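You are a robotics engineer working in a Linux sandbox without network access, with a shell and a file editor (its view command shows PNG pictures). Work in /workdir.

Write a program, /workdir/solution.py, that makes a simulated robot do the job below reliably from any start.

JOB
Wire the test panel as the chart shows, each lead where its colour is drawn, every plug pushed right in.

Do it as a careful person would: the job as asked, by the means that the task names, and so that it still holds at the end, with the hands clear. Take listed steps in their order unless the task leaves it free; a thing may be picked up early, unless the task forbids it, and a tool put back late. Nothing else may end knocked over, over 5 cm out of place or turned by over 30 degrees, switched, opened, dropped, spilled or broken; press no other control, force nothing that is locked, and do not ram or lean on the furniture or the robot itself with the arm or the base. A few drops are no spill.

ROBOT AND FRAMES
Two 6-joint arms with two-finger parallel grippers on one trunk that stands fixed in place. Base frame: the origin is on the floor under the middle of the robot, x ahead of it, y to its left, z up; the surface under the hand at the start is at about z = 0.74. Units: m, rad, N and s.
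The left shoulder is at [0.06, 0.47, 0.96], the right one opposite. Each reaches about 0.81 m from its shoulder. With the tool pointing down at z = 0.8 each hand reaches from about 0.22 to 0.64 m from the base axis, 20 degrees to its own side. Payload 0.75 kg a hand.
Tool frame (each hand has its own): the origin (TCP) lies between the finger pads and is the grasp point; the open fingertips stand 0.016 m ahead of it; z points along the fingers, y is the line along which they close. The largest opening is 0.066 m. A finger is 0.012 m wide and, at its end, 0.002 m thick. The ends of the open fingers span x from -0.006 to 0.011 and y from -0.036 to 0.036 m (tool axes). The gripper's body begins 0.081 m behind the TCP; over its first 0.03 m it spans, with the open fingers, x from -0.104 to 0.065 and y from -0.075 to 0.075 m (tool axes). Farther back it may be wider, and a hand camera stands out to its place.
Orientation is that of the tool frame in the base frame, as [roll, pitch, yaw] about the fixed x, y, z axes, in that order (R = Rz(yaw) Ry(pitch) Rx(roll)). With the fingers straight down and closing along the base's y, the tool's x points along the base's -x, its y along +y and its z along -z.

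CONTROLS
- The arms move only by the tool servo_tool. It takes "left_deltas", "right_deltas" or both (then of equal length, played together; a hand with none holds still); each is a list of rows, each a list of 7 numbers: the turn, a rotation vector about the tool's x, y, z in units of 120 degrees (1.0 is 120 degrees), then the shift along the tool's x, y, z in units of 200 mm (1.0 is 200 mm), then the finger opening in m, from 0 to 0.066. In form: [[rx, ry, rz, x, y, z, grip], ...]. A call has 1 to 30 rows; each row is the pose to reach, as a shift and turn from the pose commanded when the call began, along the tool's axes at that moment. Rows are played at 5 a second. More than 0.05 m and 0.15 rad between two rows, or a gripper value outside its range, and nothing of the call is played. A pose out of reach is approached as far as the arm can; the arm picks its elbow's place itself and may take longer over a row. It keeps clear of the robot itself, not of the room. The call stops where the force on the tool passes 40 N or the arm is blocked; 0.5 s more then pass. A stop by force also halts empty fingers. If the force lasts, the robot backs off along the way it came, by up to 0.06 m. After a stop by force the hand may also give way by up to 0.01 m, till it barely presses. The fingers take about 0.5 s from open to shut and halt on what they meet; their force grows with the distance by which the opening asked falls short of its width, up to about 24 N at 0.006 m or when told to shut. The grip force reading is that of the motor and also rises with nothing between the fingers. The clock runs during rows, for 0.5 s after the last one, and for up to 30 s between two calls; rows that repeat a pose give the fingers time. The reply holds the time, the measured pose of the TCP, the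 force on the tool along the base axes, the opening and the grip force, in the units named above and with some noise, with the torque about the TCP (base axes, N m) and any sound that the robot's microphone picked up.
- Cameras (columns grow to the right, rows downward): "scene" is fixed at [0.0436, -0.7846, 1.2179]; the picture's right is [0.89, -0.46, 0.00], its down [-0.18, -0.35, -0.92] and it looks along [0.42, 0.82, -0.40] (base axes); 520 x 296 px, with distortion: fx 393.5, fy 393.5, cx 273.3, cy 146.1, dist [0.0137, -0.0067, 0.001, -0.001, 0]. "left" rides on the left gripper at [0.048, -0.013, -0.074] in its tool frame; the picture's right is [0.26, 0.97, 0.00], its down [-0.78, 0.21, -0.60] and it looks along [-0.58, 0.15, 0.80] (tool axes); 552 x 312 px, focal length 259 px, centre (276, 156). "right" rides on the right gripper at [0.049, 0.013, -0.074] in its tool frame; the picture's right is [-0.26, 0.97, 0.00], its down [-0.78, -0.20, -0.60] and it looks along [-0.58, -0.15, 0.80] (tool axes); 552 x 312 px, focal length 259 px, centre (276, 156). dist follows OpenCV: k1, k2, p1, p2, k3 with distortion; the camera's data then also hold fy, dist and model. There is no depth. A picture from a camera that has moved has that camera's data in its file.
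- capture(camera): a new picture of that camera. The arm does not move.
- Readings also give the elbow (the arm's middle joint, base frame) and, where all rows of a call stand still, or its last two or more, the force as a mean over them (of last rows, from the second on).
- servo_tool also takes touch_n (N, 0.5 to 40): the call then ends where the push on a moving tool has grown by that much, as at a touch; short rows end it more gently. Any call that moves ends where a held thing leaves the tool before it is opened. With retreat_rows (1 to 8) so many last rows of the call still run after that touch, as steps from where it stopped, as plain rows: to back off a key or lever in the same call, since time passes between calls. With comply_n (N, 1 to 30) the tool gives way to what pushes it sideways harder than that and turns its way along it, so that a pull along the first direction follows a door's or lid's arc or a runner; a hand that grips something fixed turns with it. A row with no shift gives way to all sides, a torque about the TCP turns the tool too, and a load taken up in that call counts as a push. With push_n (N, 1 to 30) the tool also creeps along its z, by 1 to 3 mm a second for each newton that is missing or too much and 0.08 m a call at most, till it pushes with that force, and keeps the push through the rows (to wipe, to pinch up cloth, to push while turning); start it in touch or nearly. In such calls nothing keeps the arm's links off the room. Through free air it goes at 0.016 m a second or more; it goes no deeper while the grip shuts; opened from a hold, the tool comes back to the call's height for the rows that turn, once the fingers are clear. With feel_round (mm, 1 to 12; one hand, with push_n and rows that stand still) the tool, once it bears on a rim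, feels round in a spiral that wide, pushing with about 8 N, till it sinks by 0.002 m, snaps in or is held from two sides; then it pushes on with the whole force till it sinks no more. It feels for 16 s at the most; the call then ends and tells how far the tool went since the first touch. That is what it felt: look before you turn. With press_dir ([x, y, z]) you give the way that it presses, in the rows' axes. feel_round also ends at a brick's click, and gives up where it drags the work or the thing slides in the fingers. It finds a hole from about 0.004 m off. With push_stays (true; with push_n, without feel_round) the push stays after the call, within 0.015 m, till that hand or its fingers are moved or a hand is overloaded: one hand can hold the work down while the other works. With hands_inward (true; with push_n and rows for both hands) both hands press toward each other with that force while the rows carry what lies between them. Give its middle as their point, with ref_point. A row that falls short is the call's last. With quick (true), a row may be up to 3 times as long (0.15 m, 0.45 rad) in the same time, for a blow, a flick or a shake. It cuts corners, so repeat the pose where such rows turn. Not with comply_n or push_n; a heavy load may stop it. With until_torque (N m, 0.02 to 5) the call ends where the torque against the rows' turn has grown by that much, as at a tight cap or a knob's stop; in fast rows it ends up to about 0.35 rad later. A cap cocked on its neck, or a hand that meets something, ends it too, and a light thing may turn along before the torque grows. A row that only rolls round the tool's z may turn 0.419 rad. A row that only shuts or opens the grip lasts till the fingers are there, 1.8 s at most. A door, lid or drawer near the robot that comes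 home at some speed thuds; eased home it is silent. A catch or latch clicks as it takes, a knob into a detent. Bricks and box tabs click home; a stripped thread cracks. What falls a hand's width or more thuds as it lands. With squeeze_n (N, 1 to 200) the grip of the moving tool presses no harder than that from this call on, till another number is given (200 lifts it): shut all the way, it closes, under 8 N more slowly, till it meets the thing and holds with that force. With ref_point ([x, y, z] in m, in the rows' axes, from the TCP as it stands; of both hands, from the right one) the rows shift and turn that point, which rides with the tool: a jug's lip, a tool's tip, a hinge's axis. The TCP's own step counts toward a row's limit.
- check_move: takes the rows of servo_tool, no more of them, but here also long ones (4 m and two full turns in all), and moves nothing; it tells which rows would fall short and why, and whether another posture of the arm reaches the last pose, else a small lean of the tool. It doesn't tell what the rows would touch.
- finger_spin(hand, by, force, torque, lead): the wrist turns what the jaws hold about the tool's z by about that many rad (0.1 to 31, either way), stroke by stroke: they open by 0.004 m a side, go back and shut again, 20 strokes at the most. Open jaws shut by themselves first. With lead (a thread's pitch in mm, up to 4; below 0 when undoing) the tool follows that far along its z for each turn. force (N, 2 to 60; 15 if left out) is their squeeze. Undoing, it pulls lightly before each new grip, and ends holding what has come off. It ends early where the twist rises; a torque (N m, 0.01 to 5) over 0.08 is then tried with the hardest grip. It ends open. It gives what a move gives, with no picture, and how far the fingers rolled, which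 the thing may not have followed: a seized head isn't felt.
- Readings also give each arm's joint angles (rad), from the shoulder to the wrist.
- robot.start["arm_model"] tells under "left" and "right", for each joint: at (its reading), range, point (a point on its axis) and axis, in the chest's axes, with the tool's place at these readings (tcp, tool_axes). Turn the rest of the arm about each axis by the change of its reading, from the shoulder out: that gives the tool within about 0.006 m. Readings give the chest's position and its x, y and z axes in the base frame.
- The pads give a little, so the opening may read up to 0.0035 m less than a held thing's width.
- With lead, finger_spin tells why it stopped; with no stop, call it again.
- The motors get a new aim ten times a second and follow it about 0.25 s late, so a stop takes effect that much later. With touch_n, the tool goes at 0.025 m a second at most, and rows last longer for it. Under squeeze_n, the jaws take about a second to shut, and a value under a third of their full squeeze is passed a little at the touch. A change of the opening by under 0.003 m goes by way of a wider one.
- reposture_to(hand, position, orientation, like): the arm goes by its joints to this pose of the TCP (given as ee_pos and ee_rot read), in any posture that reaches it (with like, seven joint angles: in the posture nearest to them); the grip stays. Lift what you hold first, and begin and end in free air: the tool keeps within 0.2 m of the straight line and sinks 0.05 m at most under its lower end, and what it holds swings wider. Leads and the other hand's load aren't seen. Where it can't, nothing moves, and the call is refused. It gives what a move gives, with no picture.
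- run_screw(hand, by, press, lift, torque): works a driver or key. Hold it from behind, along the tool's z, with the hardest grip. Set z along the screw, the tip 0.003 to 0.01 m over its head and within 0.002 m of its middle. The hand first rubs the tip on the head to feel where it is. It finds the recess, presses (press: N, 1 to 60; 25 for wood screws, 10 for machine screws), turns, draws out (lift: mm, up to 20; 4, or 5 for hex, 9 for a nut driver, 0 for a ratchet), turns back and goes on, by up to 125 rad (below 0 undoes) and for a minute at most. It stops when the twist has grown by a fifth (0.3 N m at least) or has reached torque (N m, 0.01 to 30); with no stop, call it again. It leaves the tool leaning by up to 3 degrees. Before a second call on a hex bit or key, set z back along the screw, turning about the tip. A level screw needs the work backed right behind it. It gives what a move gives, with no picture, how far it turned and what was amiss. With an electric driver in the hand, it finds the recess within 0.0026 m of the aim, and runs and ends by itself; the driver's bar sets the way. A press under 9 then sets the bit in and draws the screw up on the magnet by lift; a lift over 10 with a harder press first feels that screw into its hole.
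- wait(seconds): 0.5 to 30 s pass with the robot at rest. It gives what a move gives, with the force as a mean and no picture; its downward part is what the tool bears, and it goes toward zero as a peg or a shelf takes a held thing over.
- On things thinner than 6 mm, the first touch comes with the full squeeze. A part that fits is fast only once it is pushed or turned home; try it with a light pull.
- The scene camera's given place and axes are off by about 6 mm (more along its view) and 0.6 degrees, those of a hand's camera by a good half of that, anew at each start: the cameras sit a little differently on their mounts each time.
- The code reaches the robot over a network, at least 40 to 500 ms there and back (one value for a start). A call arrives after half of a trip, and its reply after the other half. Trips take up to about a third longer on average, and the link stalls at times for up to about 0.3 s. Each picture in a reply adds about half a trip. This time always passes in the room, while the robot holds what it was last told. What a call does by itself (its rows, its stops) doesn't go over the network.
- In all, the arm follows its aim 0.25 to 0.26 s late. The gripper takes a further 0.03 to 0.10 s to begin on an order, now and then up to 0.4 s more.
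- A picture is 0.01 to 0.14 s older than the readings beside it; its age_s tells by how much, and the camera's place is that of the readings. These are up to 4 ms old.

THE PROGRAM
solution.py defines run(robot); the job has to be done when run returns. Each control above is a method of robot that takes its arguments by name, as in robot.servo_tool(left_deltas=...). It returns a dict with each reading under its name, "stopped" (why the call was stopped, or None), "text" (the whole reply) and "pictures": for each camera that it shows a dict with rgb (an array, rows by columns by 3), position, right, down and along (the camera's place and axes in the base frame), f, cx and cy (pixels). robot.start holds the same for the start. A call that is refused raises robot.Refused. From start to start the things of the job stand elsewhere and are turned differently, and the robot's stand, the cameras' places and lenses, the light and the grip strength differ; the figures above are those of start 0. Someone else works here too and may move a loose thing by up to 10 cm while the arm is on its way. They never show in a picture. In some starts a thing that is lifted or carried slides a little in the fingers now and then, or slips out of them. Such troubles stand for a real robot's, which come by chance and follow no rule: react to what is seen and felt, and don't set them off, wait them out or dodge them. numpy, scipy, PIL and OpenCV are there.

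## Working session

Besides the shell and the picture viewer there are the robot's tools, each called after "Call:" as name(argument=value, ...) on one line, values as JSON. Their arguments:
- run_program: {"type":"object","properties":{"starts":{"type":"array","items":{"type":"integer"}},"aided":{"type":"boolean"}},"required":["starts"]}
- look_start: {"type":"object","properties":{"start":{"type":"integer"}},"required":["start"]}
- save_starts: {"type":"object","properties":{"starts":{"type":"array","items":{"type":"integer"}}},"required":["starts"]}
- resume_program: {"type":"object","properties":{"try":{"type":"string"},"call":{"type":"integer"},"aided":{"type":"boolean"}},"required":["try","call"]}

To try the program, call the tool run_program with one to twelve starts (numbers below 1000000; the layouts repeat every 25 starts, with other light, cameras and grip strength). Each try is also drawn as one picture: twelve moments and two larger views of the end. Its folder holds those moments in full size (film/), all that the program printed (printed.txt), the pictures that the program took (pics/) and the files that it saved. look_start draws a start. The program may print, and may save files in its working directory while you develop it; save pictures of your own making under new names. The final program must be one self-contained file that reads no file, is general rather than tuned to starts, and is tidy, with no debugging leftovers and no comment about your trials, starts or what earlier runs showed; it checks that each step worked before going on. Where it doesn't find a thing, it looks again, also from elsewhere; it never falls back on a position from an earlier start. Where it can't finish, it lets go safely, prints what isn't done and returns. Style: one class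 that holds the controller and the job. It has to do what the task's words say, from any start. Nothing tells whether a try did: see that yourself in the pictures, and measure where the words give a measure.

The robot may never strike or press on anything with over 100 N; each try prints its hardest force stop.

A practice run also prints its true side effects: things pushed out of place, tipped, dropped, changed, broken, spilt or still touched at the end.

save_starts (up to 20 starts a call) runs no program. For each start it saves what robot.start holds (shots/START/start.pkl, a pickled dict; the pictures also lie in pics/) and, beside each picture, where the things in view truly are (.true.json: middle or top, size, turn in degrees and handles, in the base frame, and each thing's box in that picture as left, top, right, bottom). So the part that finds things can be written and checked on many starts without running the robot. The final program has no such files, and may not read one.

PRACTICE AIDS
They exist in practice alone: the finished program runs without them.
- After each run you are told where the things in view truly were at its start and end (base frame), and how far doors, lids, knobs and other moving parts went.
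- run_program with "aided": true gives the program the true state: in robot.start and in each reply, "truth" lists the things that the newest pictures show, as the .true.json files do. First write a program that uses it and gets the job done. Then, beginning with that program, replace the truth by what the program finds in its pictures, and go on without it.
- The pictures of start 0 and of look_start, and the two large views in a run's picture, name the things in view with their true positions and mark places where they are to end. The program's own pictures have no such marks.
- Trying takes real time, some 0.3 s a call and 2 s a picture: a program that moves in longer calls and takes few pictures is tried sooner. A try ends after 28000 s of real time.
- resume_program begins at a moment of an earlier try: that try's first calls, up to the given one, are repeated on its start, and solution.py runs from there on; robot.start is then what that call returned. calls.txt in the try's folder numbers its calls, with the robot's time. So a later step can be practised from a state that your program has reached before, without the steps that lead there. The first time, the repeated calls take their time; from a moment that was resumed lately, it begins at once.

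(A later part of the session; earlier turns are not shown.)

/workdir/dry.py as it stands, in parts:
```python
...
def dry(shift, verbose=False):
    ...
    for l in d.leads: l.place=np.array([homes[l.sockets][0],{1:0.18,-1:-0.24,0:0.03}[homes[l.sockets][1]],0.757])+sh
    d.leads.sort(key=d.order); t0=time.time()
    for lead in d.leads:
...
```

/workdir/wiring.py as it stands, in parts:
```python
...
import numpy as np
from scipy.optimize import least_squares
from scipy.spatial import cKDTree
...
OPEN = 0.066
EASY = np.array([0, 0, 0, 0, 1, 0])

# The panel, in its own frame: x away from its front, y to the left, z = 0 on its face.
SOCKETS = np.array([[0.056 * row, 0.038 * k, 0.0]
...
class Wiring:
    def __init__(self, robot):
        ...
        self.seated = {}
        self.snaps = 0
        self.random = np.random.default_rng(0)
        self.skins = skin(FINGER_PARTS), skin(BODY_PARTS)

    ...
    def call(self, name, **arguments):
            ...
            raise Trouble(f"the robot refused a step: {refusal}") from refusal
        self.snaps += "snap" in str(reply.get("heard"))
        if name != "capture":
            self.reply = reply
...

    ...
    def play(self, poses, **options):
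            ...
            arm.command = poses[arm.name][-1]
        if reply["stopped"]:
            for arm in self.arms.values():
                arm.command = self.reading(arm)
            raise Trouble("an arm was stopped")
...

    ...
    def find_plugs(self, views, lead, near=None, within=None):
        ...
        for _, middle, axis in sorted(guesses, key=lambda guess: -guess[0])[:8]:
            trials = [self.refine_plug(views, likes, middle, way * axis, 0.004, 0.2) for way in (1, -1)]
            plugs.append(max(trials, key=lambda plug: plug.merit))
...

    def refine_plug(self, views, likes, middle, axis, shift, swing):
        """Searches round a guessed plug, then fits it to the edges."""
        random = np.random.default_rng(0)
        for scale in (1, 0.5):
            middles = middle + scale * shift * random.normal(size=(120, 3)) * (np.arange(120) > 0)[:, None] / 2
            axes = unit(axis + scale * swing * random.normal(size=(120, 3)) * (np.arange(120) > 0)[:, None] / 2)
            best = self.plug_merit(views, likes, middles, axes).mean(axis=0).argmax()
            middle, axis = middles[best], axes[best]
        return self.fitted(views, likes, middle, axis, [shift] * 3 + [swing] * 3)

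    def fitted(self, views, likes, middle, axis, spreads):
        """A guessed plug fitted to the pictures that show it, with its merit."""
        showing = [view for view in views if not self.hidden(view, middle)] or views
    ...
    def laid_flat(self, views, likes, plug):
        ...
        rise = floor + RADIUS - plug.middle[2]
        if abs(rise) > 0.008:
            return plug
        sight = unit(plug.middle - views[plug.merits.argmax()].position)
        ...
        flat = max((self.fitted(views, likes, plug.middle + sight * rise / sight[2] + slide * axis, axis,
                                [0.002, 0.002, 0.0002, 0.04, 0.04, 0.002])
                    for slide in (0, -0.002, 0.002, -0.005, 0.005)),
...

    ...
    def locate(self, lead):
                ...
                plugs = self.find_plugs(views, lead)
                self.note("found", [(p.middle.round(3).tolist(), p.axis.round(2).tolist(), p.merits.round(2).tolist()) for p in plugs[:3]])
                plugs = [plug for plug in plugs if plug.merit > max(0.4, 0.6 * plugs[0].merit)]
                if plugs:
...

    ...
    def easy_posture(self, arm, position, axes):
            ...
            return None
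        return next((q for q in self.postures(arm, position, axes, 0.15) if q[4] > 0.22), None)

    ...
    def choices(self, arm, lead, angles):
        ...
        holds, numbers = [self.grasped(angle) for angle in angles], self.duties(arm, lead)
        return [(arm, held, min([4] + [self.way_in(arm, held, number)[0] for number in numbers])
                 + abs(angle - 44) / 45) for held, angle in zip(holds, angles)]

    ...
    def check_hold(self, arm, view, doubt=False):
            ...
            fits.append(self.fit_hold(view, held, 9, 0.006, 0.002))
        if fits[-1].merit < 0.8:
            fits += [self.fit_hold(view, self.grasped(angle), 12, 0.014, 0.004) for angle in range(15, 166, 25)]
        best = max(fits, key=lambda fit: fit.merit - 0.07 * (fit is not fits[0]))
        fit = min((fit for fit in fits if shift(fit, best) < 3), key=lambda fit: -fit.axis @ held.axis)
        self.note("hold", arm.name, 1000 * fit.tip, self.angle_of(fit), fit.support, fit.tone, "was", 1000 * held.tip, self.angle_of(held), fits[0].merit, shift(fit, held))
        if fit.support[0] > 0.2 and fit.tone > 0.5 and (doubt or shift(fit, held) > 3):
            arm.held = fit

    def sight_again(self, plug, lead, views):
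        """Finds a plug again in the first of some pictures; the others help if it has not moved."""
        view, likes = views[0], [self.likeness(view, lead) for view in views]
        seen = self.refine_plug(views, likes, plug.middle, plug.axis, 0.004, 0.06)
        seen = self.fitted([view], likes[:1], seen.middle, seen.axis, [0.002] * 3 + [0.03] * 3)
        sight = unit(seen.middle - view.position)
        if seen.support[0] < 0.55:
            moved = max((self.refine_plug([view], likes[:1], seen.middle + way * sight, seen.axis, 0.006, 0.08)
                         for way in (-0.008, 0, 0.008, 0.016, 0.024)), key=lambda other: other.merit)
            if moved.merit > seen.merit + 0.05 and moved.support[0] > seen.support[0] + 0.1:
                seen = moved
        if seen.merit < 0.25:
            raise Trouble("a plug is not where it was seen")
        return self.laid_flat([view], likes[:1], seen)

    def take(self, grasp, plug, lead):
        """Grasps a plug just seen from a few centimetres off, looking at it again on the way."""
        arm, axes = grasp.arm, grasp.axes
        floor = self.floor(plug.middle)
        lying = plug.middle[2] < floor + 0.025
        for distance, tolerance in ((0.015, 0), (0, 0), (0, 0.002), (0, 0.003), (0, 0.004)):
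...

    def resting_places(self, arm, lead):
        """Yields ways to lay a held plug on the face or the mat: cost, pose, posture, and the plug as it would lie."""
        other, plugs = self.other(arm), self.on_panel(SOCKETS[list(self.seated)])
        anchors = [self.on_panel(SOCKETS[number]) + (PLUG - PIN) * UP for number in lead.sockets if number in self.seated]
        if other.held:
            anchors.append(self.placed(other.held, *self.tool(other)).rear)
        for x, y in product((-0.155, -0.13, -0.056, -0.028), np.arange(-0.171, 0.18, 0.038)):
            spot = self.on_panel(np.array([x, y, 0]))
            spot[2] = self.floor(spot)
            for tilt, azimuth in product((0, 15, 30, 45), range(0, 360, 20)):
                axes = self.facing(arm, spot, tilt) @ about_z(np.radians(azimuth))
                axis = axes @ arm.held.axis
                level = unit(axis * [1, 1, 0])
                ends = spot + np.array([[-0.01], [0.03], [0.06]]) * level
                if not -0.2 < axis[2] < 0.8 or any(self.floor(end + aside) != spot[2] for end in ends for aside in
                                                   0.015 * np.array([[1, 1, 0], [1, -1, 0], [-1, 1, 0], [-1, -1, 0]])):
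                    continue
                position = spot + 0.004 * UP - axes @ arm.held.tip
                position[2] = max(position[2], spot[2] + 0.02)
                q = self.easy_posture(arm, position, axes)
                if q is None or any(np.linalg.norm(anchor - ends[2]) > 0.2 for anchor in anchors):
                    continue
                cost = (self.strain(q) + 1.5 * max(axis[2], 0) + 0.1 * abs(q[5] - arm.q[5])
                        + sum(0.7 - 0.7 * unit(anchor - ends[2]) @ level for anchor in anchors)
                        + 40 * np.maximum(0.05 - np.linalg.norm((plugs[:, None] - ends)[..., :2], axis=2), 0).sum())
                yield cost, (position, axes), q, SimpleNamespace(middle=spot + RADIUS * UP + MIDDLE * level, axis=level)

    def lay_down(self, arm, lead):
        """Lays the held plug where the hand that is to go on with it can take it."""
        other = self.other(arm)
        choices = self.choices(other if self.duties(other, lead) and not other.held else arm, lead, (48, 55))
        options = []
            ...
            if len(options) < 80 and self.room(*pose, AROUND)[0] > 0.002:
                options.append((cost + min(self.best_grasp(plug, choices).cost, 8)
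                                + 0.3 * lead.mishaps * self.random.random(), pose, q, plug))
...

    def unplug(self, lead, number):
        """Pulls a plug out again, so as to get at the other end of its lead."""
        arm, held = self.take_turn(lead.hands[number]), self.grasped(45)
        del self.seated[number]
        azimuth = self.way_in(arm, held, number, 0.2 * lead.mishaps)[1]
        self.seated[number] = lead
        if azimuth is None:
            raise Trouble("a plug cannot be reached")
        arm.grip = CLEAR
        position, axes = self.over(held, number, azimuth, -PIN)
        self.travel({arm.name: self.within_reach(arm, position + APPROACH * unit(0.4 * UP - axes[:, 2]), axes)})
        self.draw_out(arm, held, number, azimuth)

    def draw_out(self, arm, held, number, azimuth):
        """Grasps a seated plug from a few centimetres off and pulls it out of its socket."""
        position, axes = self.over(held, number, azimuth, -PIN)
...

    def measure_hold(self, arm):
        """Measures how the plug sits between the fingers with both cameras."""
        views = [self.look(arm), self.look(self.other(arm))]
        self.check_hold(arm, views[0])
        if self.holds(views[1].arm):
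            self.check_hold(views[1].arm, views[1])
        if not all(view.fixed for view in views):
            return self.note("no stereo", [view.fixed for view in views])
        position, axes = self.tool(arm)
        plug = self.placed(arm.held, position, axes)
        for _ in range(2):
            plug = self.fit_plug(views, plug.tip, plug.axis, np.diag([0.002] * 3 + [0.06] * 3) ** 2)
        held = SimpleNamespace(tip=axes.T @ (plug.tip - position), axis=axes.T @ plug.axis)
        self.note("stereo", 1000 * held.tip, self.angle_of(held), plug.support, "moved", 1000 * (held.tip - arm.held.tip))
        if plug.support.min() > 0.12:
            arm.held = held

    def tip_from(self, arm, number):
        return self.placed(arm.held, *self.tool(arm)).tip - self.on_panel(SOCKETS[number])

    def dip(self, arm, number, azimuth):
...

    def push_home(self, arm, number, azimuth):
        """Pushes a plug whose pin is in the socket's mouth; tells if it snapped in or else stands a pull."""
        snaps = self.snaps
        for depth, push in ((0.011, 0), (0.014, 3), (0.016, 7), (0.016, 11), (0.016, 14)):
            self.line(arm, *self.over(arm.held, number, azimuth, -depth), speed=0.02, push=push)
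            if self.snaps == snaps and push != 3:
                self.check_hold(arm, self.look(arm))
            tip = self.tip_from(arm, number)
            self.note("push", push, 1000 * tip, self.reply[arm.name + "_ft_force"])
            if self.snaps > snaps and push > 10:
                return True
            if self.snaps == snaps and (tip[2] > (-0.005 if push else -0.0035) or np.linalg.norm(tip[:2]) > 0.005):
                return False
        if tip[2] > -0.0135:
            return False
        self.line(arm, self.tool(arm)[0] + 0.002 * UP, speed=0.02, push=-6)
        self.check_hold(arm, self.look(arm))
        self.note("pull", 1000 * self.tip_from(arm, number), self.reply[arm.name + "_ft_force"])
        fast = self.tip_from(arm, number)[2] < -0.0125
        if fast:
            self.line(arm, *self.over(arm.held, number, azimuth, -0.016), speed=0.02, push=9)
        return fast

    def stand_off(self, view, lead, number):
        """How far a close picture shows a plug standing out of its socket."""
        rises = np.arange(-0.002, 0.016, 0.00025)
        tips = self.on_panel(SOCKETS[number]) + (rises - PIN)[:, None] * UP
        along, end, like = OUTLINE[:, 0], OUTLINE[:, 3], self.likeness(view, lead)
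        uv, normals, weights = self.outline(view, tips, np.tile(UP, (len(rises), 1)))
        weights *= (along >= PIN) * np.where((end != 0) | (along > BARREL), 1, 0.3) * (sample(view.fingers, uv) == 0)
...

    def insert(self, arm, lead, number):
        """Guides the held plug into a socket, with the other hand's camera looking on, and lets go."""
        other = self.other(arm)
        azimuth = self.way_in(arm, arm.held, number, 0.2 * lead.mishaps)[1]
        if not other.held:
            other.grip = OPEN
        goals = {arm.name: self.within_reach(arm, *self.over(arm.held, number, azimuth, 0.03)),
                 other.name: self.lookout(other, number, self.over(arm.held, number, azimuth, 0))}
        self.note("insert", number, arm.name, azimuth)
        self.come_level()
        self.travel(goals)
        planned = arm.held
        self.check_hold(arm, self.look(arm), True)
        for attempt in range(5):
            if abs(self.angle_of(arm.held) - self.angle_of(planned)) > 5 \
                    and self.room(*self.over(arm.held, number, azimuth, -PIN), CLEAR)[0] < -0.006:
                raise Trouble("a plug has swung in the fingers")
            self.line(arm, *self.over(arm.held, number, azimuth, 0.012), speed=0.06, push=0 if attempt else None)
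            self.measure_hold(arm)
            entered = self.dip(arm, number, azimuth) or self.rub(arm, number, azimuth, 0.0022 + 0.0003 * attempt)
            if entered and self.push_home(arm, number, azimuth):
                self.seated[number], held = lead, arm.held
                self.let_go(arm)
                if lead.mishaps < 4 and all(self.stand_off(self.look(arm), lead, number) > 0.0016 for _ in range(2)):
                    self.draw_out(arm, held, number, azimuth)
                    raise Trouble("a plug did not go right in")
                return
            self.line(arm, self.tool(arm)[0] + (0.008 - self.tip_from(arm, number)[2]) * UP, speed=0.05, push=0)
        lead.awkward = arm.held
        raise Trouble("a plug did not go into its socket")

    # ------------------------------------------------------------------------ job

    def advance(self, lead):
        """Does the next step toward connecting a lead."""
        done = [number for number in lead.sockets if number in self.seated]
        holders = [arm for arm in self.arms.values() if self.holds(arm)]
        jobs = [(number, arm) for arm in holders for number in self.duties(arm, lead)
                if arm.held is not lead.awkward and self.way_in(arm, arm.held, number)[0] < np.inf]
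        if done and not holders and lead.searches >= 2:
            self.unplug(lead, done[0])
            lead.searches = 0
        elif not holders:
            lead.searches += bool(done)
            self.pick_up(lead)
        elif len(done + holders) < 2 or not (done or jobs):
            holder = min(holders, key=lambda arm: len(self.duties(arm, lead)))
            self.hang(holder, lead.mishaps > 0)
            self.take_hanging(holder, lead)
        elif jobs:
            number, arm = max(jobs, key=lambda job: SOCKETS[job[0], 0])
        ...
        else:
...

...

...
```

```bash
cd /workdir; for s in 0 8; do echo == $s; python lg.py 040_start$s 0 2000 fix,stock,glance,flat,width,few,hover,hold,plug,found,in,air,pick,share,lay,MARK,stereo | grep -E "insert|dip|rub|push|pull|SEAT|snap|pop|TROUBLE" | awk '{$1=$1};1' | sed -e 's/REPLY//' | cut -c1-70 | awk '/insert/{printf "\n%s ::", $0; next} {sub(/^[0-9]+ /,""); sub(/\] \[.*/,"]"); printf " %s;", $0}' | cut -c1-900; echo; done
```

```text
== 0

82 insert 5 right 25 :: dip [-0.5 0.1 -2.6]; rub [-0.5 -0.1 -4]; dip [-0.3 0.1 -4.9]; push 0 [0.5 0.1 -9.6]; push 3 [-0 -0.2 -13.7];  heard: snap; push 7 [0.4 0.1 -15.6]; push 11 [0.4 0 -15.6]; SEAT 5 True -0.25 20.25 20.25;
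145 insert 12 right 20 :: dip [-1.4 0 -4.8]; push 0 [0.3 0.6 -10.1];  heard: snap; push 3 [-0.1 0.3 -15]; push 7 [-0.2 0.1 -15.5]; push 11 [1 0.3 -15.6]; SEAT 12 True -0.25 16.13 16.13;
191 insert 0 right 35 :: dip [-0.4 0.1 -3.8]; push 0 [1.6 1.5 -8.4]; push 3 [1.5 1.8 -9.1]; push 7 [2.3 2.2 -10.3]; push 11 [2.4 2.1 -11]; push 14 [2.2 2.1 -11.5]; dip [-0.3 0 -3.8]; push 0 [0.5 0.2 -9.3];  heard: snap; push 3 [0 0.3 -15]; push 7 [0.2 0.2 -15]; push 11 [0.6 0.4 -15]; SEAT 0 True -0.25 26.89 26.89;
226 insert 6 left -15 :: dip [0.8617 -0.0593 -1.21]; rub [-0.5 1 -7.1]; dip [-0.4 1 -6.9]; push 0 [-0.9 -0.1 -9.4]; push 3 [1 -0.4 -12];  heard: snap; push 7 [0.9 -0.3 -15.5]; push 11 [0.7 -0.3 -15.6]; SEAT 6 True -1.5 21.37 19.84;
278 insert 3 left -15 :: dip [-0.4 0.8 -3.9]; push 0 [2.3 -0.7 -5.4]; push 3 [2.9 -0 -9.2]; push 7 [2.2 -0.7 -9.2]; push 11 [2.4 -0.8 -9.7]; push 14 [2 -0.7 -11.3]; dip [0.4 0.7 -4.6]; push 0 [-0.3 -0.1 -8.4]; push 3 [0.3 0.4 -11.8];  heard: snap; push 7 [0.8 0.3 -16]; push 11 [0.7 0.4 -15.9]; SEAT 3 True 0.25 18.33 18.33;
317 insert 4 right -25 :: dip [-1.2 0.3 -3.5]; push 0 [-0.7 0.3 -9.2]; push 3 [-0.7 0.2 -10.5];  heard: snap; push 7 [-0.6 0 -15]; push 11 [-0.6 0 -15]; SEAT 4 False -0.5 21.34 21.34;
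366 insert 2 left 0 :: dip [-0.2 0.3 -4.4]; push 0 [-0.9 -0.2 -8.9]; push 3 [-0.1 0.2 -11.8];  heard: snap; push 7 [0.2 0.4 -15.9]; push 11 [0.1 0.4 -15.8]; SEAT 2 True -0.25 21.1 21.1;
385 insert 1 right 30 :: dip [-0.5 0.3 -3.9]; push 0 [0.1 0.6 -8.5]; push 3 [-0.4 0.6 -11.2];  heard: snap; push 7 [0.5 1 -15]; push 11 [0.4 0.8 -15]; SEAT 1 True 0 20.43 20.43;
438 insert 9 left -25 :: dip [-1.1 0.6 -4.9]; push 0 [-0.2 -0.3 -8.7]; push 3 [1.5 -0.8 -9.8]; push 7 [1.9 -1.3 -10.6]; push 11 [1.8 -0.6 -10]; push 14 [1.8 -0.5 -15.3]; pull [1.4 -0.3 -15.3]; SEAT 9 True 0.75 21.37 21.17;
465 insert 15 right 35 :: dip [-1.1 -0.1 -3.6]; push 0 [0.6 0.7 -10]; push 3 [0.4 0.4 -13.5];  heard: snap; push 7 [0.6 0.7 -15.2]; push 11 [0.7 0.4 -15.2]; SEAT 15 True -0.25 21.85 21.85;
512 insert 7 left -15 :: dip [-0.7121 1.395 -1.137]; rub [0.4 0.8 -5]; dip [0.6 0.7 -4.7]; push 0 [-0.4 0.2 -8.7]; push 3 [0.1 0.3 -11.8];  heard: snap; push 7 [0.8 0.3 -16.4]; push 11 [0.7 0.3 -16.7]; SEAT 7 True 0.25 22.08 22.08;
538 insert 16 right 35 :: dip [-1.3 -0.3 -2.4]; rub [-1.4 -0.3 -2.3]; dip [-1.2 -0.4 -4]; push 0 [0.1 0.5 -9.3]; push 3 [-0.1 0.5 -12.4];  heard: snap; push 7 [-0.2 0.7 -15.3]; push 11 [0.1 0.5 -15.2]; SEAT 16 True -0.75 21.17 20.91;
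589 insert 11 right 90 :: dip [0.8253 0.3585 -0.3868]; rub [-0.7 -0.8 -4.5]; dip [-0.6 -0.8 -4.7]; push 0 [-0 -0.4 -9.2]; push 3 [-0.8 -0.7 -13.5];  heard: snap; push 7 [-0.1 -0.6 -14.9]; push 11 [-0.1 -0.6 -15.2]; SEAT 11 True 1.25 12.48 10.5;
612 insert 14 left -25 :: dip [0.3 0.4 -4.5]; push 0 [0.4 -0.2 -8.9]; push 3 [1.2 0.1 -11.4];  heard: snap; push 7 [1.2 0.2 -15.9]; push 11 [1.1 0.2 -15.9]; SEAT 14 True 0.5 17.55 17.55;
660 insert 8 left -30 :: dip [0.4 0.7 -3.5]; push 0 [0.7 -0.5 -8.3]; push 3 [0.7 0.2 -11.3];  heard: snap; push 7 [1.1 -0.1 -16.3]; push 11 [0.9 -0.1 -16.3]; SEAT 8 True 0.25 21.98 21.98;
681 insert 17 right 80 :: dip [-0.8 -0.7 -4.8]; push 0 [0.5 0.9 -10]; push 3 [-0.3 0.7 -13.4];  heard: snap; push 7 [-0.6 0.7 -15.2]; push 11 [-0.5 0.9 -15.3]; SEAT 17 True -0.5 18.12 18.12;
732 insert 10 right -30 :: dip [1.273 -0.1597 0.4091]; rub [1.04 -0.0157 0.5905]; dip [1.179 0.1537 0.4237]; TROUBLE the right arm cannot reach [ 0.436 -0.061 0.832];
753 insert 13 left -30 :: dip [-0 1 -4.5]; push 0 [0.2 0.1 -8.9]; push 3 [1.2 0.2 -11.6];  heard: snap; push 7 [1.5 0.1 -15.4]; push 11 [1.5 0 -15.4]; SEAT 13 True 0.5 20.25 20.25;
771 insert 10 right -30 :: dip [-0.2098 -0.2979 -0.5754]; rub [-0.5 0.5 -2.9]; dip [-0.4 0.5 -3.1]; push 0 [-15.2 9.4 18.6]; TROUBLE a plug has swung in the fingers; TROUBLE there is no place to lay a plug down; TROUBLE there is no place to lay a plug down; TROUBLE there is no place to lay a plug down; TROUBLE there is no place to lay a plug down; TROUBLE there is no place to lay a plug down;

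== 8

80 insert 5 right 50 :: dip [-0.1 -0.2 -3.3]; push 0 [0.5 0.4 -8.9]; push 3 [0.9 0.7 -10.9];  heard: snap; push 7 [0.8 0.8 -15.3]; push 11 [0.6 0.8 -15.2]; SEAT 5 True -0.5 24.46 24.46; TROUBLE the fingers did not get round a plug;  heard: pop;
172 insert 5 right 60 :: dip [0.1 0.2 -2.7]; rub [-0.6 -1 -3.9]; dip [-0.6 -1 -4.2]; push 0 [-0.6 -0.7 -8.9]; push 3 [0.5 -0.1 -11.5];  heard: snap; push 7 [0.6 0.1 -15.6]; push 11 [0.5 0 -15.6]; SEAT 5 True 0.25 21.03 21.03;
215 insert 12 right 55 :: dip [-0.8 -0.7 -3.2]; push 0 [-0.5 -0.5 -8.7]; push 3 [0.5 0.6 -11.4];  heard: snap; push 7 [0.6 0.5 -15.3]; push 11 [0.3 0.5 -15.3]; SEAT 12 True -0.25 22.71 22.71;
263 insert 0 right 30 :: dip [-1.2 -0.6 -3.2]; push 0 [0.6 0.1 -8.7];  heard: snap; push 3 [0.4 -0.1 -14]; push 7 [1 -0 -15.3]; push 11 [0.9 -0 -15.3]; SEAT 0 True -0.25 26.36 26.36;
284 insert 6 left -20 :: dip [0.5 0.2 -2.5]; rub [-0.4 0.7 -4.8]; dip [-0.3 0.6 -4.6]; push 0 [-0.8 0.1 -8.9]; push 3 [1 -0.5 -10.8];  heard: snap; push 7 [1.1 -0.3 -15.7]; push 11 [0.7 0 -15.7]; SEAT 6 True -0.5 26.68 26.68;
334 insert 3 right -5 :: dip [-0.6 0 -2]; rub [-0.6 0.1 -4.1]; dip [-0.5 0.2 -4.1]; push 0 [-0.1 0.3 -8.4]; push 3 [0.3 0.1 -11.2];  heard: snap; push 7 [0.7 0 -15.4]; push 11 [0.6 -0 -15.4]; SEAT 3 True -0.5 16.96 16.96;
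376 insert 4 right -25 :: dip [0.0836 0.4076 0.6288]; rub [1.002 0.7279 0.7205]; dip [1.067 0.8121 0.6282]; dip [0.3322 0.0428 0.2158]; rub [-2.4 0.7 -3.8]; dip [-2.5 0.7 -4.1]; push 0 [-5.2 3.1 -8.2]; dip [-0.1596 -0.0759 -0.1547]; rub [0.6866 0.6814 -0.0595]; dip [0.862 1.032 -0.047]; dip [0.3256 0.4468 0.0504]; rub [0.9324 0.8987 0.0531]; dip [1.29 0.8299 0.011]; dip [0.2538 0.2411 -0.0645]; rub [1.5 0.8 0]; dip [1.6 1 -0.2]; TROUBLE a plug did not go into its socket; TROUBLE a plug is not where it was seen; TROUBLE a plug did not come out;  heard: pop;
521 insert 3 right -10 :: dip [2 0.8 2.7]; rub [4.3 -0.1 2]; dip [5.8 0 2.1]; dip [-0.3 0.3 -3.8]; push 0 [1.6 0 -7.2]; push 3 [1.4 -0.1 -10.4];  heard: snap; push 7 [0.3 -0.3 -15.5]; push 11 [0.2 -0.2 -15.5]; SEAT 3 True -0.5 21.12 21.12;
575 insert 4 right -25 :: dip [0.3409 0.6983 -0.6509]; rub [-1.5 0.8 -3.8]; dip [-1.5 0.9 -4.2]; push 0 [-1.1 0.6 -7.9]; push 3 [-1.3 0.8 -10.7]; push 7 [-0.2 0.3 -13.5]; push 11 [0.4 -0.4 -13.9]; push 14 [0.4 -0.5 -13.9]; pull [-0.1 -0.2 -12.3]; dip [-1.7 0.8 -4.6]; push 0 [-1 1 -9.1]; push 3 [-1.1 1.1 -11.2];  heard: snap; push 7 [-0.8 0.6 -15.6]; push 11 [-0.8 0.5 -15.6]; SEAT 4 True -0.5 20.33 20.33; TROUBLE a plug lies where no hand can take it; TROUBLE a plug lies where no hand can take it;
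661 insert 1 left -85 :: dip [1.361 0.5949 -1.051]; rub [0.2 0.4 -4.9]; dip [0.2 0.4 -5]; push 0 [0.1 0.7 -7]; push 3 [1 0 -10.6];  heard: snap; push 7 [0.6 -0 -15.8]; push 11 [0.5 -0 -15.9]; SEAT 1 True -0.25 19.33 19.33;
686 insert 2 right 0 :: dip [-0.9 -0.4 -3]; rub [-0.6 -0.3 -4]; dip [-0.6 -0.4 -4]; push 0 [1.2 -0 -5.5]; push 3 [1 0 -10.7];  heard: snap; push 7 [0.2 -0 -16]; push 11 [0.1 0 -16]; SEAT 2 True -0.5 25 25;
735 insert 9 right 15 :: dip [-0.6 -0.2 -2.9]; rub [-0.8 0 -3.7]; dip [-0.8 0 -3.8]; push 0 [0.1 0.5 -8.2]; push 3 [0.5 0.3 -11.5];  heard: snap; push 7 [0.2 0.3 -15.5]; push 11 [0.4 0.3 -15.5]; SEAT 9 True -0.25 19.15 19.15;
756 insert 15 left -30 :: dip [0.5 0.2 -2.4]; rub [0.5 -0.1 -4.6]; dip [0.6 -0.1 -4.7]; push 0 [0.2 -0.3 -7.2]; push 3 [0.6 -0.3 -11.1];  heard: snap; push 7 [0.8 -0.4 -16.8]; push 11 [0.5 -0 -17.3]; SEAT 15 True -0.5 22.69 22.69;
808 insert 8 left -25 :: dip [0.2 -0 -3.6]; push 0 [0.3 -0.2 -9.3]; push 3 [0.9 -0.3 -11.9];  heard: snap; push 7 [1.2 -0.1 -15.9]; push 11 [1.1 0.1 -15.8]; SEAT 8 True -0.25 22.31 22.31;
826 insert 17 right 25 :: dip [-0.3 -0.2 -2.9]; rub [0.3862 0.0756 -0.8056]; dip [0.1 -0.3 -3.3]; push 0 [-0.2 -0.1 -8.5]; push 3 [1.4 0.5 -11.3];  heard: snap; push 7 [0.7 -0.3 -15.2]; push 11 [0.6 -0.4 -15.3]; SEAT 17 True 0 21.77 21.77;
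875 insert 11 right -25 :: dip [0.6616 -0.0569 -1.057]; rub [-1 0.4 -3.8]; dip [-0.7 0.4 -4.9]; push 0 [-0.3 0.2 -9]; push 3 [-0.4 0.1 -12];  heard: snap; push 7 [-0.3 0 -16.1]; push 11 [-0.3 0.1 -16.1]; SEAT 11 True 0.5 13.74 13.74;
899 insert 14 left -30 :: dip [0.3 0.3 -3.2]; push 0 [-0.1 0.3 -8]; push 3 [1 -0.8 -11.8];  heard: snap; push 7 [1 -0.3 -16]; push 11 [1 -0.1 -16]; SEAT 14 True -1.75 15.57 14.49;
948 insert 10 right 15 :: dip [0.4 -0.2 -3.7]; push 0 [0 -0.1 -9.4]; push 3 [1.1 0.4 -12.4]; push 7 [1.2 0.4 -13.6]; push 11 [1.2 0.5 -13.9]; push 14 [1.9 0.8 -13.5]; pull [1.8 0.7 -13]; SEAT 10 True 2.75 19.49 15.07; SEAT 10 True 2.75 19.21 14.89; TROUBLE a plug did not go right in;
```

```bash
cd /workdir; python lg.py 040_start21 850 935 fix,stock,glance,flat,width,few,hover,hold,dip,push,plug,stereo | cut -c1-170; ls runs/040_start21; grep -iE "side eff|pushed|tipped|dropped|touch" runs/040_start*/printed.txt | head
```

```text
853 rub [1.163 -1.13 -0.684] [8.7, -2.5, -2.4]
858 no stereo [False, False]
862 rub [0.3 -1.6 -0.8] [5.8, -1.2, -0.7]
864 TROUBLE a plug did not go into its socket
868 MARK (7, 16)
868 insert 16 right -25
881 REPLY heard: snap
886 SEAT 16 True 2 17.56 12.27
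887 SEAT 16 True 1.75 17.59 12.41
896 REPLY heard: pop
897 TROUBLE a plug did not go right in
900 MARK (7, 16)
900 insert 16 right -5
911 REPLY heard: snap
915 MARK (7, 16)
915 lay left 3.15 [0.3486 0.1284 0.7579] [-0.278 -0.9606 0] [0 -0 -1] [-0.2458 -0.8493 0.4672] 80
916 REPLY stopped in row 7 (right hand): the force on the tool passed its limit at 40 N (the readings are from after the stop); the commanded pose is now the measured one
916 TROUBLE an arm was stopped
920 MARK (7, 16)
920 lay left 3.205 [0.3513 0.166 0.7579] [-0.2141 -0.9768 0] [0 -0 -1] [-0.1893 -0.8636 0.4672] 80
921 REPLY stopped in row 4 (right hand): the force on the tool passed its limit at 40 N (the readings are from after the stop); the commanded pose is now the measured one
921 TROUBLE an arm was stopped
925 MARK (7, 16)
925 lay left 3.181 [0.3224 0.1294 0.7579] [-0.3189 -0.9478 0] [0 -0 -1] [-0.282 -0.838 0.4672] 80
926 REPLY stopped in row 4 (right hand): the force on the tool passed its limit at 40 N (the readings are from after the stop); the commanded pose is now the measured one
926 TROUBLE an arm was stopped
calls.txt
film
film.png
log.pkl
notes.txt
pics
printed.txt
solution.py
```

```bash
cd /workdir; python off.py 040_start21 3 0.75 910 917 918 919 922 927 && echo ok; tail -12 runs/040_start21/printed.txt | cut -c1-300
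```

```text
SEATED [0, 1, 2, 3, 4, 5, 6, 8, 9, 10, 11, 12, 13, 14, 15, 16, 17] troubles 7 cpu 314
abortedTraceback (most recent call last):
  File "/workdir/off.py", line 70, in <module>
    show(run,ns,int(sys.argv[2]),float(sys.argv[3]))
    ~~~~^^^^^^^^^^^^^^^^^^^^^^^^^^^^^^^^^^^^^^^^^^^^
  File "/workdir/off.py", line 51, in show
    im=pic(run,n).copy(); cv2.putText(im,str(n),(4,16),0,0.55,(0,255,255),2); ims.append(im)
       ~~~^^^^^^^
  File "/workdir/off.py", line 40, in pic
    L=log(run); p=list(L['log'][n-1-L['first']][2]['pictures'].values())[0]
                  ~~~~~~~~~~~~~~~~~~~~~~~~~~~~~~~~~~~~~~~~~~~~~~~~~~~~~~^^^
IndexError: list index out of range
```

```bash
cd /workdir; python off.py 040_start21 3 0.75 901-905 913-919 && echo ok
```

```text
ok
```

View /workdir/v/a.png

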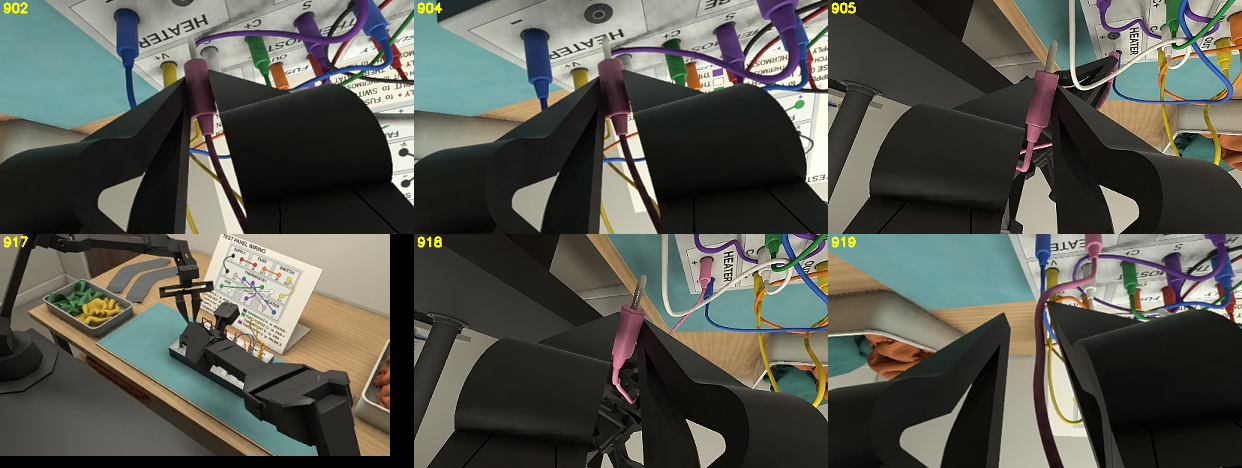

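```bash
cd /workdir; cat > /tmp/e1.py <<'EOF'
import sys; sys.path.insert(0,'/workdir')
from ed import Ed
e=Ed()
e.rep('''EASY = np.array([0, 0, 0, 0, 1, 0])
''','''EASY = np.array([0, 0, 0, 0, 1, 0])
MARGINS = np.array([0.15, 0.1, 0.15, 0.15, 0.15, 0.15])
''')
e.rep('self.postures(arm, position, axes, 0.15) if q[4]','self.postures(arm, position, axes, MARGINS) if q[4]')
e.rep('''        self.snaps += "snap" in str(reply.get("heard"))
''','''        self.snaps += ("snap" in str(reply.get("heard"))) - ("pop" in str(reply.get("heard")))
''')
e.rep('''        self.snaps = 0
''','''        self.snaps = 0
        self.stops = 0
''')
e.rep('''        if reply["stopped"]:
            for arm''','''        if reply["stopped"]:
            self.stops += 1
            for arm''')
# ---- plugs
e.method('refine_plug','''
    def refine_plug(self, views, likes, middle, axis, shift, swing):
        """Searches round a guessed plug, then fits it to the edges; one picture alone hardly changes its distance."""
        random, sight = np.random.default_rng(0), unit(middle - views[0].position)
        scope = shift * (np.eye(3) - 0.85 * np.outer(sight, sight) * (len(views) == 1))
        for scale in (0.5, 0.25):
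            steps = scale * random.normal(size=(2, 120, 3)) * (np.arange(120) > 0)[:, None]
            middles, axes = middle + steps[0] @ scope, unit(axis + steps[1] * swing)
            best = self.plug_merit(views, likes, middles, axes).mean(axis=0).argmax()
            middle, axis = middles[best], axes[best]
        return self.fitted(views, likes, middle, axis, scope, swing * np.eye(3))
''')
e.method('fitted','''
    def fitted(self, views, likes, middle, axis, shift, swing):
        """A guessed plug fitted to the pictures that show it, with its merit; shift and swing are 3 x 3 spreads."""
        showing = [view for view in views if not self.hidden(view, middle)] or views
        plug = self.fit_plug(showing, middle - MIDDLE * axis, axis, block_diag(shift @ shift, swing @ swing))
        plug.merits = self.plug_merit(views, likes, plug.middle[None], plug.axis[None])[:, 0]
        plug.merit = plug.merits.mean()
        return plug
''')
e.rep('from scipy.optimize','from scipy.linalg import block_diag\nfrom scipy.optimize')
e.rep('''        if abs(rise) > 0.008:
            return plug''','''        if not -0.014 < rise < 0.03:
            return plug''')
e.rep('''[0.002, 0.002, 0.0002, 0.04, 0.04, 0.002])''','''np.diag([0.002, 0.002, 0.0002]), np.diag([0.04, 0.04, 0.002]))''')
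e.rep('''                plugs = [plug for plug in plugs if plug.merit > max(0.4, 0.6 * plugs[0].merit)]''','''                plugs = [plug for plug in plugs if plug.support.mean() > 0.3]
                plugs = [plug for plug in plugs if plug.merit > max(0.4, 0.6 * plugs[0].merit)]''')
e.rep("p.merits.round(2).tolist()) for p in plugs[:3]])","p.merits.round(2).tolist(), p.support.round(2).tolist()) for p in plugs[:3]])")
e.method('sight_again','''
    def sight_again(self, plug, lead, views):
        """Finds a plug again in the first of some pictures; the others help if it has not moved."""
        view, likes = views[0], [self.likeness(view, lead) for view in views]
        seen = self.refine_plug(views, likes, plug.middle, plug.axis, 0.004, 0.06)
        seen = self.refine_plug([view], likes[:1], seen.middle, seen.axis, 0.002, 0.03)
        if seen.support[0] < 0.55:
            sight = unit(seen.middle - view.position)
            moved = max((self.refine_plug([view], likes[:1], seen.middle + way * sight, seen.axis, 0.006, 0.08)
                         for way in (-0.01, -0.005, 0, 0.005, 0.01, 0.017, 0.024)), key=lambda other: other.merit)
            if moved.merit > seen.merit + 0.05 and moved.support[0] > seen.support[0] + 0.15:
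                seen = moved
        if seen.support[0] > 0.5:
            seen = self.fitted([view], likes[:1], seen.middle, seen.axis, 0.002 * np.eye(3), 0.03 * np.eye(3))
        seen = self.laid_flat([view], likes[:1], seen)
        if seen.merit < 0.25 or seen.support[0] < 0.22:
            self.note("lost", seen.middle, seen.merit, seen.support)
            raise Trouble("a plug is not where it was seen")
        return seen
''')
# ---- holds
e.rep('''        if fits[-1].merit < 0.8:
            fits += [self.fit_hold(view, self.grasped(angle), 12, 0.014, 0.004) for angle in range(15, 166, 25)]
''','''        if fits[-1].merit < 0.8 and doubt:
            others = [self.fit_hold(view, self.grasped(angle), 12, 0.014, 0.004) for angle in range(15, 166, 25)]
            fits += [fit for fit in others if fit.support[0] > 0.42]
''')
e.rep("if fit.support[0] > 0.2 and fit.tone > 0.5 and (doubt","if fit.support[0] > 0.3 and fit.tone > 0.55 and (doubt")
# ---- planning
e.rep("min([4] + [self.way_in(arm, held, number)[0] for number in numbers])","min([7] + [self.way_in(arm, held, number)[0] for number in numbers])")
e.rep("min(self.best_grasp(plug, choices).cost, 8)","min(self.best_grasp(plug, choices).cost, 12)")
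e.method('lookout','''
    def lookout(self, arm, number, azimuth, shunned):
        """A posture, unlike some others, from which an arm sees a socket from the side while the other fills it."""
        worker, socket = self.other(arm), self.on_panel(SOCKETS[number])
        pose = self.over(worker.held, number, azimuth, 0.008)
        tree = self.hand_tree(*pose, 2 * RADIUS)
        first = unit((socket - pose[0] - pose[1] @ worker.mount[0])[:2])
        offset, mounting = self.camera_mount(arm)
        plugs = self.on_panel(SOCKETS[list(self.seated)])
        shunned = [unit(socket - self.camera_at(arm, q)[0]) for q in shunned]
        options = []
        free = np.array([[-0.42, -0.43, 1], [0.42, -0.43, 1]] if arm.held else [[0, -0.25, 1]])
        for heading, tilt, ray, distance in product(range(-130, 131, 10), (10, 20, 30, 40, 50), unit(free),
                                                    (0.2, 0.24, 0.28)):
            axes = leaning(heading, tilt)
            sight = axes @ mounting @ ray
            position = socket - distance * sight - axes @ offset
            q = self.easy_posture(arm, position, axes)
            if q is None or position[2] < socket[2] + 0.075:
                continue
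            if arm.held and np.linalg.norm(self.placed(arm.held, position, axes).rear - socket
                                           - (PLUG - PIN) * UP) > SPAN:
                continue
            line = socket + 0.018 * UP - np.linspace(0.02, 0.2, 31)[:, None] * sight
            blocked = (np.linalg.norm((line[:, None] - plugs)[..., :2], axis=2) < 0.012) \\
                & (line[:, 2:] < socket[2] + 0.05)
            options.append((self.strain(q) + 2.5 * (first @ unit(sight[:2])) ** 2 + 5 * distance
                            + 0.7 * blocked.any() + 250 * max(0.012 - tree.query(line[3:])[0].min(), 0)
                            + 8 * max(socket[2] + ABOVE - position[2], 0)
                            + sum(5 * max(0.4 - np.linalg.norm(sight - other), 0) for other in shunned),
                            q, position, axes))
        for _, q, position, axes in sorted(options, key=lambda option: option[0]):
            if self.room(position, axes, arm.grip)[0] > 0.02 and all(
                    self.gap(tree, position - rise * UP, axes, arm.grip) > 0.038 for rise in (0, 0.03, -0.035)):
                return q
        raise Trouble("there is no room for both hands")
''')
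e.method('resting_places','''
    def resting_places(self, arm, lead):
        """Yields ways to lay a held plug on the face or the mat: cost, pose, posture, and the plug as it would lie."""
        other, plugs = self.other(arm), self.on_panel(SOCKETS[list(self.seated)])
        anchors = [self.on_panel(SOCKETS[number]) + (PLUG - PIN) * UP for number in lead.sockets if number in self.seated]
        if other.held:
            anchors.append(self.placed(other.held, *self.tool(other)).rear)
        for x, y in product((-0.155, -0.13, -0.056, -0.028), np.arange(-0.171, 0.18, 0.038)):
            spot = self.on_panel(np.array([x, y, 0]))
            spot[2] = self.floor(spot)
            faint = lead.colour.min() > 190 and spot[2] == self.panel[2]
            for tilt, azimuth in product((0, 15, 30, 45), range(0, 360, 20)):
                axes = self.facing(arm, spot, tilt) @ about_z(np.radians(azimuth))
                axis = axes @ arm.held.axis
                level = unit(axis * [1, 1, 0] + 1e-9)
                ends = spot + np.array([[-0.01], [0.03], [0.06]]) * level
                if not -0.5 < axis[2] < 0.9 or any(self.floor(end + aside) != spot[2] for end in ends for aside in
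                                                   0.015 * np.array([[1, 1, 0], [1, -1, 0], [-1, 1, 0], [-1, -1, 0]])):
                    continue
                position = spot + (0.004 + PLUG * max(-axis[2], 0)) * UP - axes @ arm.held.tip
                position[2] = max(position[2], spot[2] + 0.02)
                q = self.easy_posture(arm, position, axes)
                if q is None or any(np.linalg.norm(anchor - ends[2]) > 0.24 for anchor in anchors):
                    continue
                cost = (self.strain(q) + np.interp(axis[2], [-0.5, -0.2, 0, 0.8, 0.9], [4, 0, 0, 1.2, 4]) + 5 * faint
                        + 0.1 * abs(q[5] - arm.q[5])
                        + sum(0.7 - 0.7 * unit(anchor - ends[2]) @ level
                              + 200 * max(np.linalg.norm(anchor - ends[2]) - 0.195, 0) for anchor in anchors)
                        + 40 * np.maximum(0.05 - np.linalg.norm((plugs[:, None] - ends)[..., :2], axis=2), 0).sum())
                yield cost, (position, axes), q, SimpleNamespace(middle=spot + RADIUS * UP + MIDDLE * level, axis=level)
''')
e.method('unplug','''
    def unplug(self, lead, number):
        """Pulls a plug out again, so as to get at the other end of its lead."""
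        arm = self.take_turn(lead.hands[number])
        del self.seated[number]
        cost, azimuth, angle = min((*self.way_in(arm, self.grasped(angle), number, 0.2 * lead.mishaps), angle)
                                   for angle in (44, 48, 52))
        self.seated[number] = lead
        if cost >= BARRED:
            raise Trouble("a plug cannot be reached")
        arm.grip = CLEAR
        position, axes = self.over(self.grasped(angle), number, azimuth, -PIN)
        self.travel({arm.name: self.within_reach(arm, position + APPROACH * unit(0.4 * UP - axes[:, 2]), axes)})
        self.draw_out(arm, number, position, axes)
''')
e.method('draw_out','''
    def draw_out(self, arm, number, position, axes):
        """Grasps a seated plug at a pose, from a few centimetres off, and pulls it out of its socket."""
        for back in (0.015, 0, 0):
            self.look(arm)
            self.line(arm, position - back * axes[:, 2], axes, speed=0.05)
        position, axes = self.tool(arm)
        held = SimpleNamespace(tip=axes.T @ (self.on_panel(SOCKETS[number]) - PIN * UP - position) * [1, 0, 1],
                               axis=unit(axes.T @ UP * [1, 0, 1]))
        try:
            self.shut(arm, held, self.seated[number])
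            for pull in (6, 12):
                self.line(arm, self.tool(arm)[0] + 0.022 * UP, speed=0.03, push=-pull)
                self.check_hold(arm, self.look(arm))
                if self.tip_from(arm, number)[2] > -0.002:
                    del self.seated[number]
                    return
            raise Trouble("a plug did not come out")
        except Trouble:
            self.let_go(arm)
            raise
''')
e.method('measure_hold','''
    def measure_hold(self, arm):
        """Measures how the plug sits between the fingers with both cameras; tells if both saw it well."""
        views = [self.look(arm), self.look(self.other(arm))]
        self.check_hold(arm, views[0])
        if self.holds(views[1].arm):
            self.check_hold(views[1].arm, views[1])
        if not all(view.fixed for view in views):
            self.note("no stereo", [view.fixed for view in views])
            return False
        position, axes = self.tool(arm)
        plug = self.placed(arm.held, position, axes)
        for _ in range(2):
            plug = self.fit_plug(views, plug.tip, plug.axis, np.diag([0.002] * 3 + [0.06] * 3) ** 2)
        held = SimpleNamespace(tip=axes.T @ (plug.tip - position), axis=axes.T @ plug.axis)
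        self.note("stereo", 1000 * held.tip, self.angle_of(held), plug.support, "moved", 1000 * (held.tip - arm.held.tip))
        if plug.support.min() > 0.12:
            arm.held = held
        return plug.support[1] > 0.2
''')
e.method('rub','''
    def circle(self, arm, position, axes, radii, turns, push):
        """Moves the tool round a pose on a level spiral, pushing down."""
        angles = 2 * np.pi * (np.linspace(0, turns, len(radii)) + self.random.random())
        self.follow({arm.name: [self.posture(arm, position + radius * about_z(angle)[:, 0], axes)
                                for radius, angle in zip(radii, angles)]}, push=push)

    def rub(self, arm, number, azimuth, radius):
        """Slides the pin's tip round on the face, pressing lightly; tells if it fell into the socket."""
        radii = radius * np.r_[np.sqrt(np.linspace(0.08, 1, 24)), 0.5, 0]
        self.circle(arm, *self.over(arm.held, number, azimuth, -0.002), radii, 2, 1.6)
        self.note("rub", 1000 * self.tip_from(arm, number), self.reply[arm.name + "_ft_force"])
        return self.sink(arm, number)

    def sweep(self, arm, number, azimuth):
        """Pushes a cable away from a socket with the pin's tip."""
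        position, axes = self.over(arm.held, number, azimuth, -0.001)
        self.line(arm, position + [-0.003, 0, 0.005], axes, speed=0.05)
        self.circle(arm, position, axes, np.r_[np.linspace(0.003, 0.012, 40), [0.012] * 12], 3.5, 1.0)
        self.line(arm, self.tool(arm)[0] + 0.008 * UP, speed=0.05, push=0)
        self.note("swept")
''')
e.method('push_home','''
    def push_home(self, arm, number, azimuth):
        """Pushes a plug whose pin is in the socket's mouth; tells if it snapped in or else stands a pull."""
        snaps, lean = self.snaps, np.zeros(3)
        for depth, push in ((0.011, 0), (0.014, 3), (0.016, 7), (0.016, 11), (0.016, 14)):
            position, axes = self.over(arm.held, number, azimuth, -depth)
            if self.snaps == snaps and push > 10:
                self.circle(arm, position + lean, axes, [0.001] + [0.002] * 12 + [0.001, 0], 2, push - 2)
            self.line(arm, position + lean, axes, speed=0.02, push=push)
            if self.snaps == snaps and push != 3:
                self.check_hold(arm, self.look(arm))
            tip = self.tip_from(arm, number)
            self.note("push", push, 1000 * tip, self.reply[arm.name + "_ft_force"])
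            if self.snaps > snaps and push > 10:
                return True
            if self.snaps == snaps and (tip[2] > (-0.005 if push else -0.0035) or np.linalg.norm(tip[:2]) > 0.008):
                return False
            if np.linalg.norm(tip[:2]) > 0.0012:
                lean[:2] = np.clip(lean[:2] - 0.6 * tip[:2], -0.003, 0.003)
        if tip[2] > -0.0143:
            return False
        self.line(arm, self.tool(arm)[0] + 0.002 * UP, speed=0.02, push=-6)
        self.check_hold(arm, self.look(arm))
        self.note("pull", 1000 * self.tip_from(arm, number), self.reply[arm.name + "_ft_force"])
        fast = self.tip_from(arm, number)[2] < -0.0135
        if fast:
            self.line(arm, *self.over(arm.held, number, azimuth, -0.016), speed=0.02, push=9)
        return fast
''')
e.method('insert','''
    def insert(self, arm, lead, number):
        """Guides the held plug into a socket, with the other hand's camera looking on, and lets go."""
        other = self.other(arm)
        azimuth = self.way_in(arm, arm.held, number, 0.2 * lead.mishaps)[1]
        if not other.held:
            other.grip = OPEN
        posts = [self.lookout(other, number, azimuth, [])]
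        self.note("insert", number, arm.name, azimuth)
        self.come_level()
        self.travel({arm.name: self.within_reach(arm, *self.over(arm.held, number, azimuth, 0.03)), other.name: posts[0]})
        planned, snaps, blocked = arm.held, self.snaps, False
        for attempt in range(5):
            self.check_hold(arm, self.look(arm), True)
            if abs(self.angle_of(arm.held) - self.angle_of(planned)) > 5:
                ways = self.ways_in(arm, arm.held, number)
                if (self.costs_of(ways, self.seated)[np.abs(ways[:, 0] - azimuth) < 6] >= BARRED).all():
                    raise Trouble("a plug has swung in the fingers")
            if blocked:
                self.sweep(arm, number, azimuth)
            self.line(arm, *self.over(arm.held, number, azimuth, 0.012), speed=0.06, push=0 if attempt else None)
            if (not self.measure_hold(arm) or attempt == 2) and attempt and len(posts) < 3:
                posts.append(self.lookout(other, number, azimuth, posts))
                self.note("other lookout")
                self.travel({other.name: posts[-1]}, 0.1)
                self.measure_hold(arm)
            entered = self.dip(arm, number, azimuth) or self.rub(arm, number, azimuth, 0.0022 + 0.0003 * attempt)
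            if not (entered and self.push_home(arm, number, azimuth)):
                blocked = self.tip_from(arm, number)[2] < -0.012
                self.line(arm, self.tool(arm)[0] + (0.01 - self.tip_from(arm, number)[2]) * UP, speed=0.05, push=0)
                if self.snaps <= snaps:
                    continue
            self.seated[number], pose = lead, self.over(arm.held, number, azimuth, -PIN)
            self.let_go(arm)
            self.stand_off(self.look(arm), lead, number)
            if self.snaps > snaps or any(self.stand_off(self.look(arm), lead, number) < 0.002 for _ in range(2)):
                return
            self.draw_out(arm, number, *pose)
            blocked = True
        lead.awkward = arm.held
        raise Trouble("a plug did not go into its socket")
''')
e.method('advance','''
    def advance(self, lead):
        """Does the next step toward connecting a lead."""
        done = [number for number in lead.sockets if number in self.seated]
        holders = [arm for arm in self.arms.values() if self.holds(arm)]
        jobs = {arm.name: [number for number in self.duties(arm, lead) if arm.held is not lead.awkward
                           and self.way_in(arm, arm.held, number)[0] < BARRED] for arm in holders}
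        unfit = [arm for arm in holders if self.duties(arm, lead) and not jobs[arm.name]]
        if done and not holders and lead.searches >= 3:
            lead.searches = 0
            self.unplug(lead, done[0])
        elif not holders:
            lead.searches += bool(done)
            self.pick_up(lead)
        elif not done and (len(holders) < 2 or unfit):
            holder = next((arm for arm in holders if arm not in unfit[:1]), holders[0])
            self.hang(holder, lead.mishaps > 0)
            self.take_hanging(holder, lead)
        elif any(jobs.values()):
            number, hand = max(((number, hand) for hand in jobs for number in jobs[hand]),
                               key=lambda job: SOCKETS[job[0], 0])
            self.insert(self.arms[hand], lead, number)
        else:
            self.lay_down(holders[0], lead)
''')
e.method('recover','''
    def recover(self):
        """Opens the hands that hold nothing, or both if a cable keeps stopping them, and draws them clear."""
        for arm in self.arms.values():
            try:
                if self.stops > 1:
                    self.set_grip(arm, OPEN)
                if not self.holds(arm) and arm.grip < CLEAR:
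                    self.set_grip(arm, CLEAR)
                position, axes = self.tool(arm)
                if position[2] < self.panel[2] + 0.06 or not arm.held:
                    way = UP if arm.held else UP * (position[2] < self.panel[2] + 0.06) - axes[:, 2]
                    self.line(arm, position + 0.05 * unit(way), push=0)
            except Trouble as trouble:
                self.note(trouble)
        self.stops *= self.stops < 2
''')
e.rep("lead.mishaps, lead.searches, lead.awkward = 0, 0, None\n","lead.mishaps, lead.searches, lead.awkward, self.stops = 0, 0, None, 0\n")
e.save()
EOF
python /tmp/e1.py && sed -i 's/d.leads.sort(key=d.order)/d.plan()/' dev/job.py dry.py && grep -n "SimpleNamespace" wiring.py | wc -l; grep -n "not in unfit\|in holders" wiring.py
```

```text
16
2020:                           and self.way_in(arm, arm.held, number)[0] < BARRED] for arm in holders}
2021:        unfit = [arm for arm in holders if self.duties(arm, lead) and not jobs[arm.name]]
2029:            holder = next((arm for arm in holders if arm not in unfit[:1]), holders[0])
```

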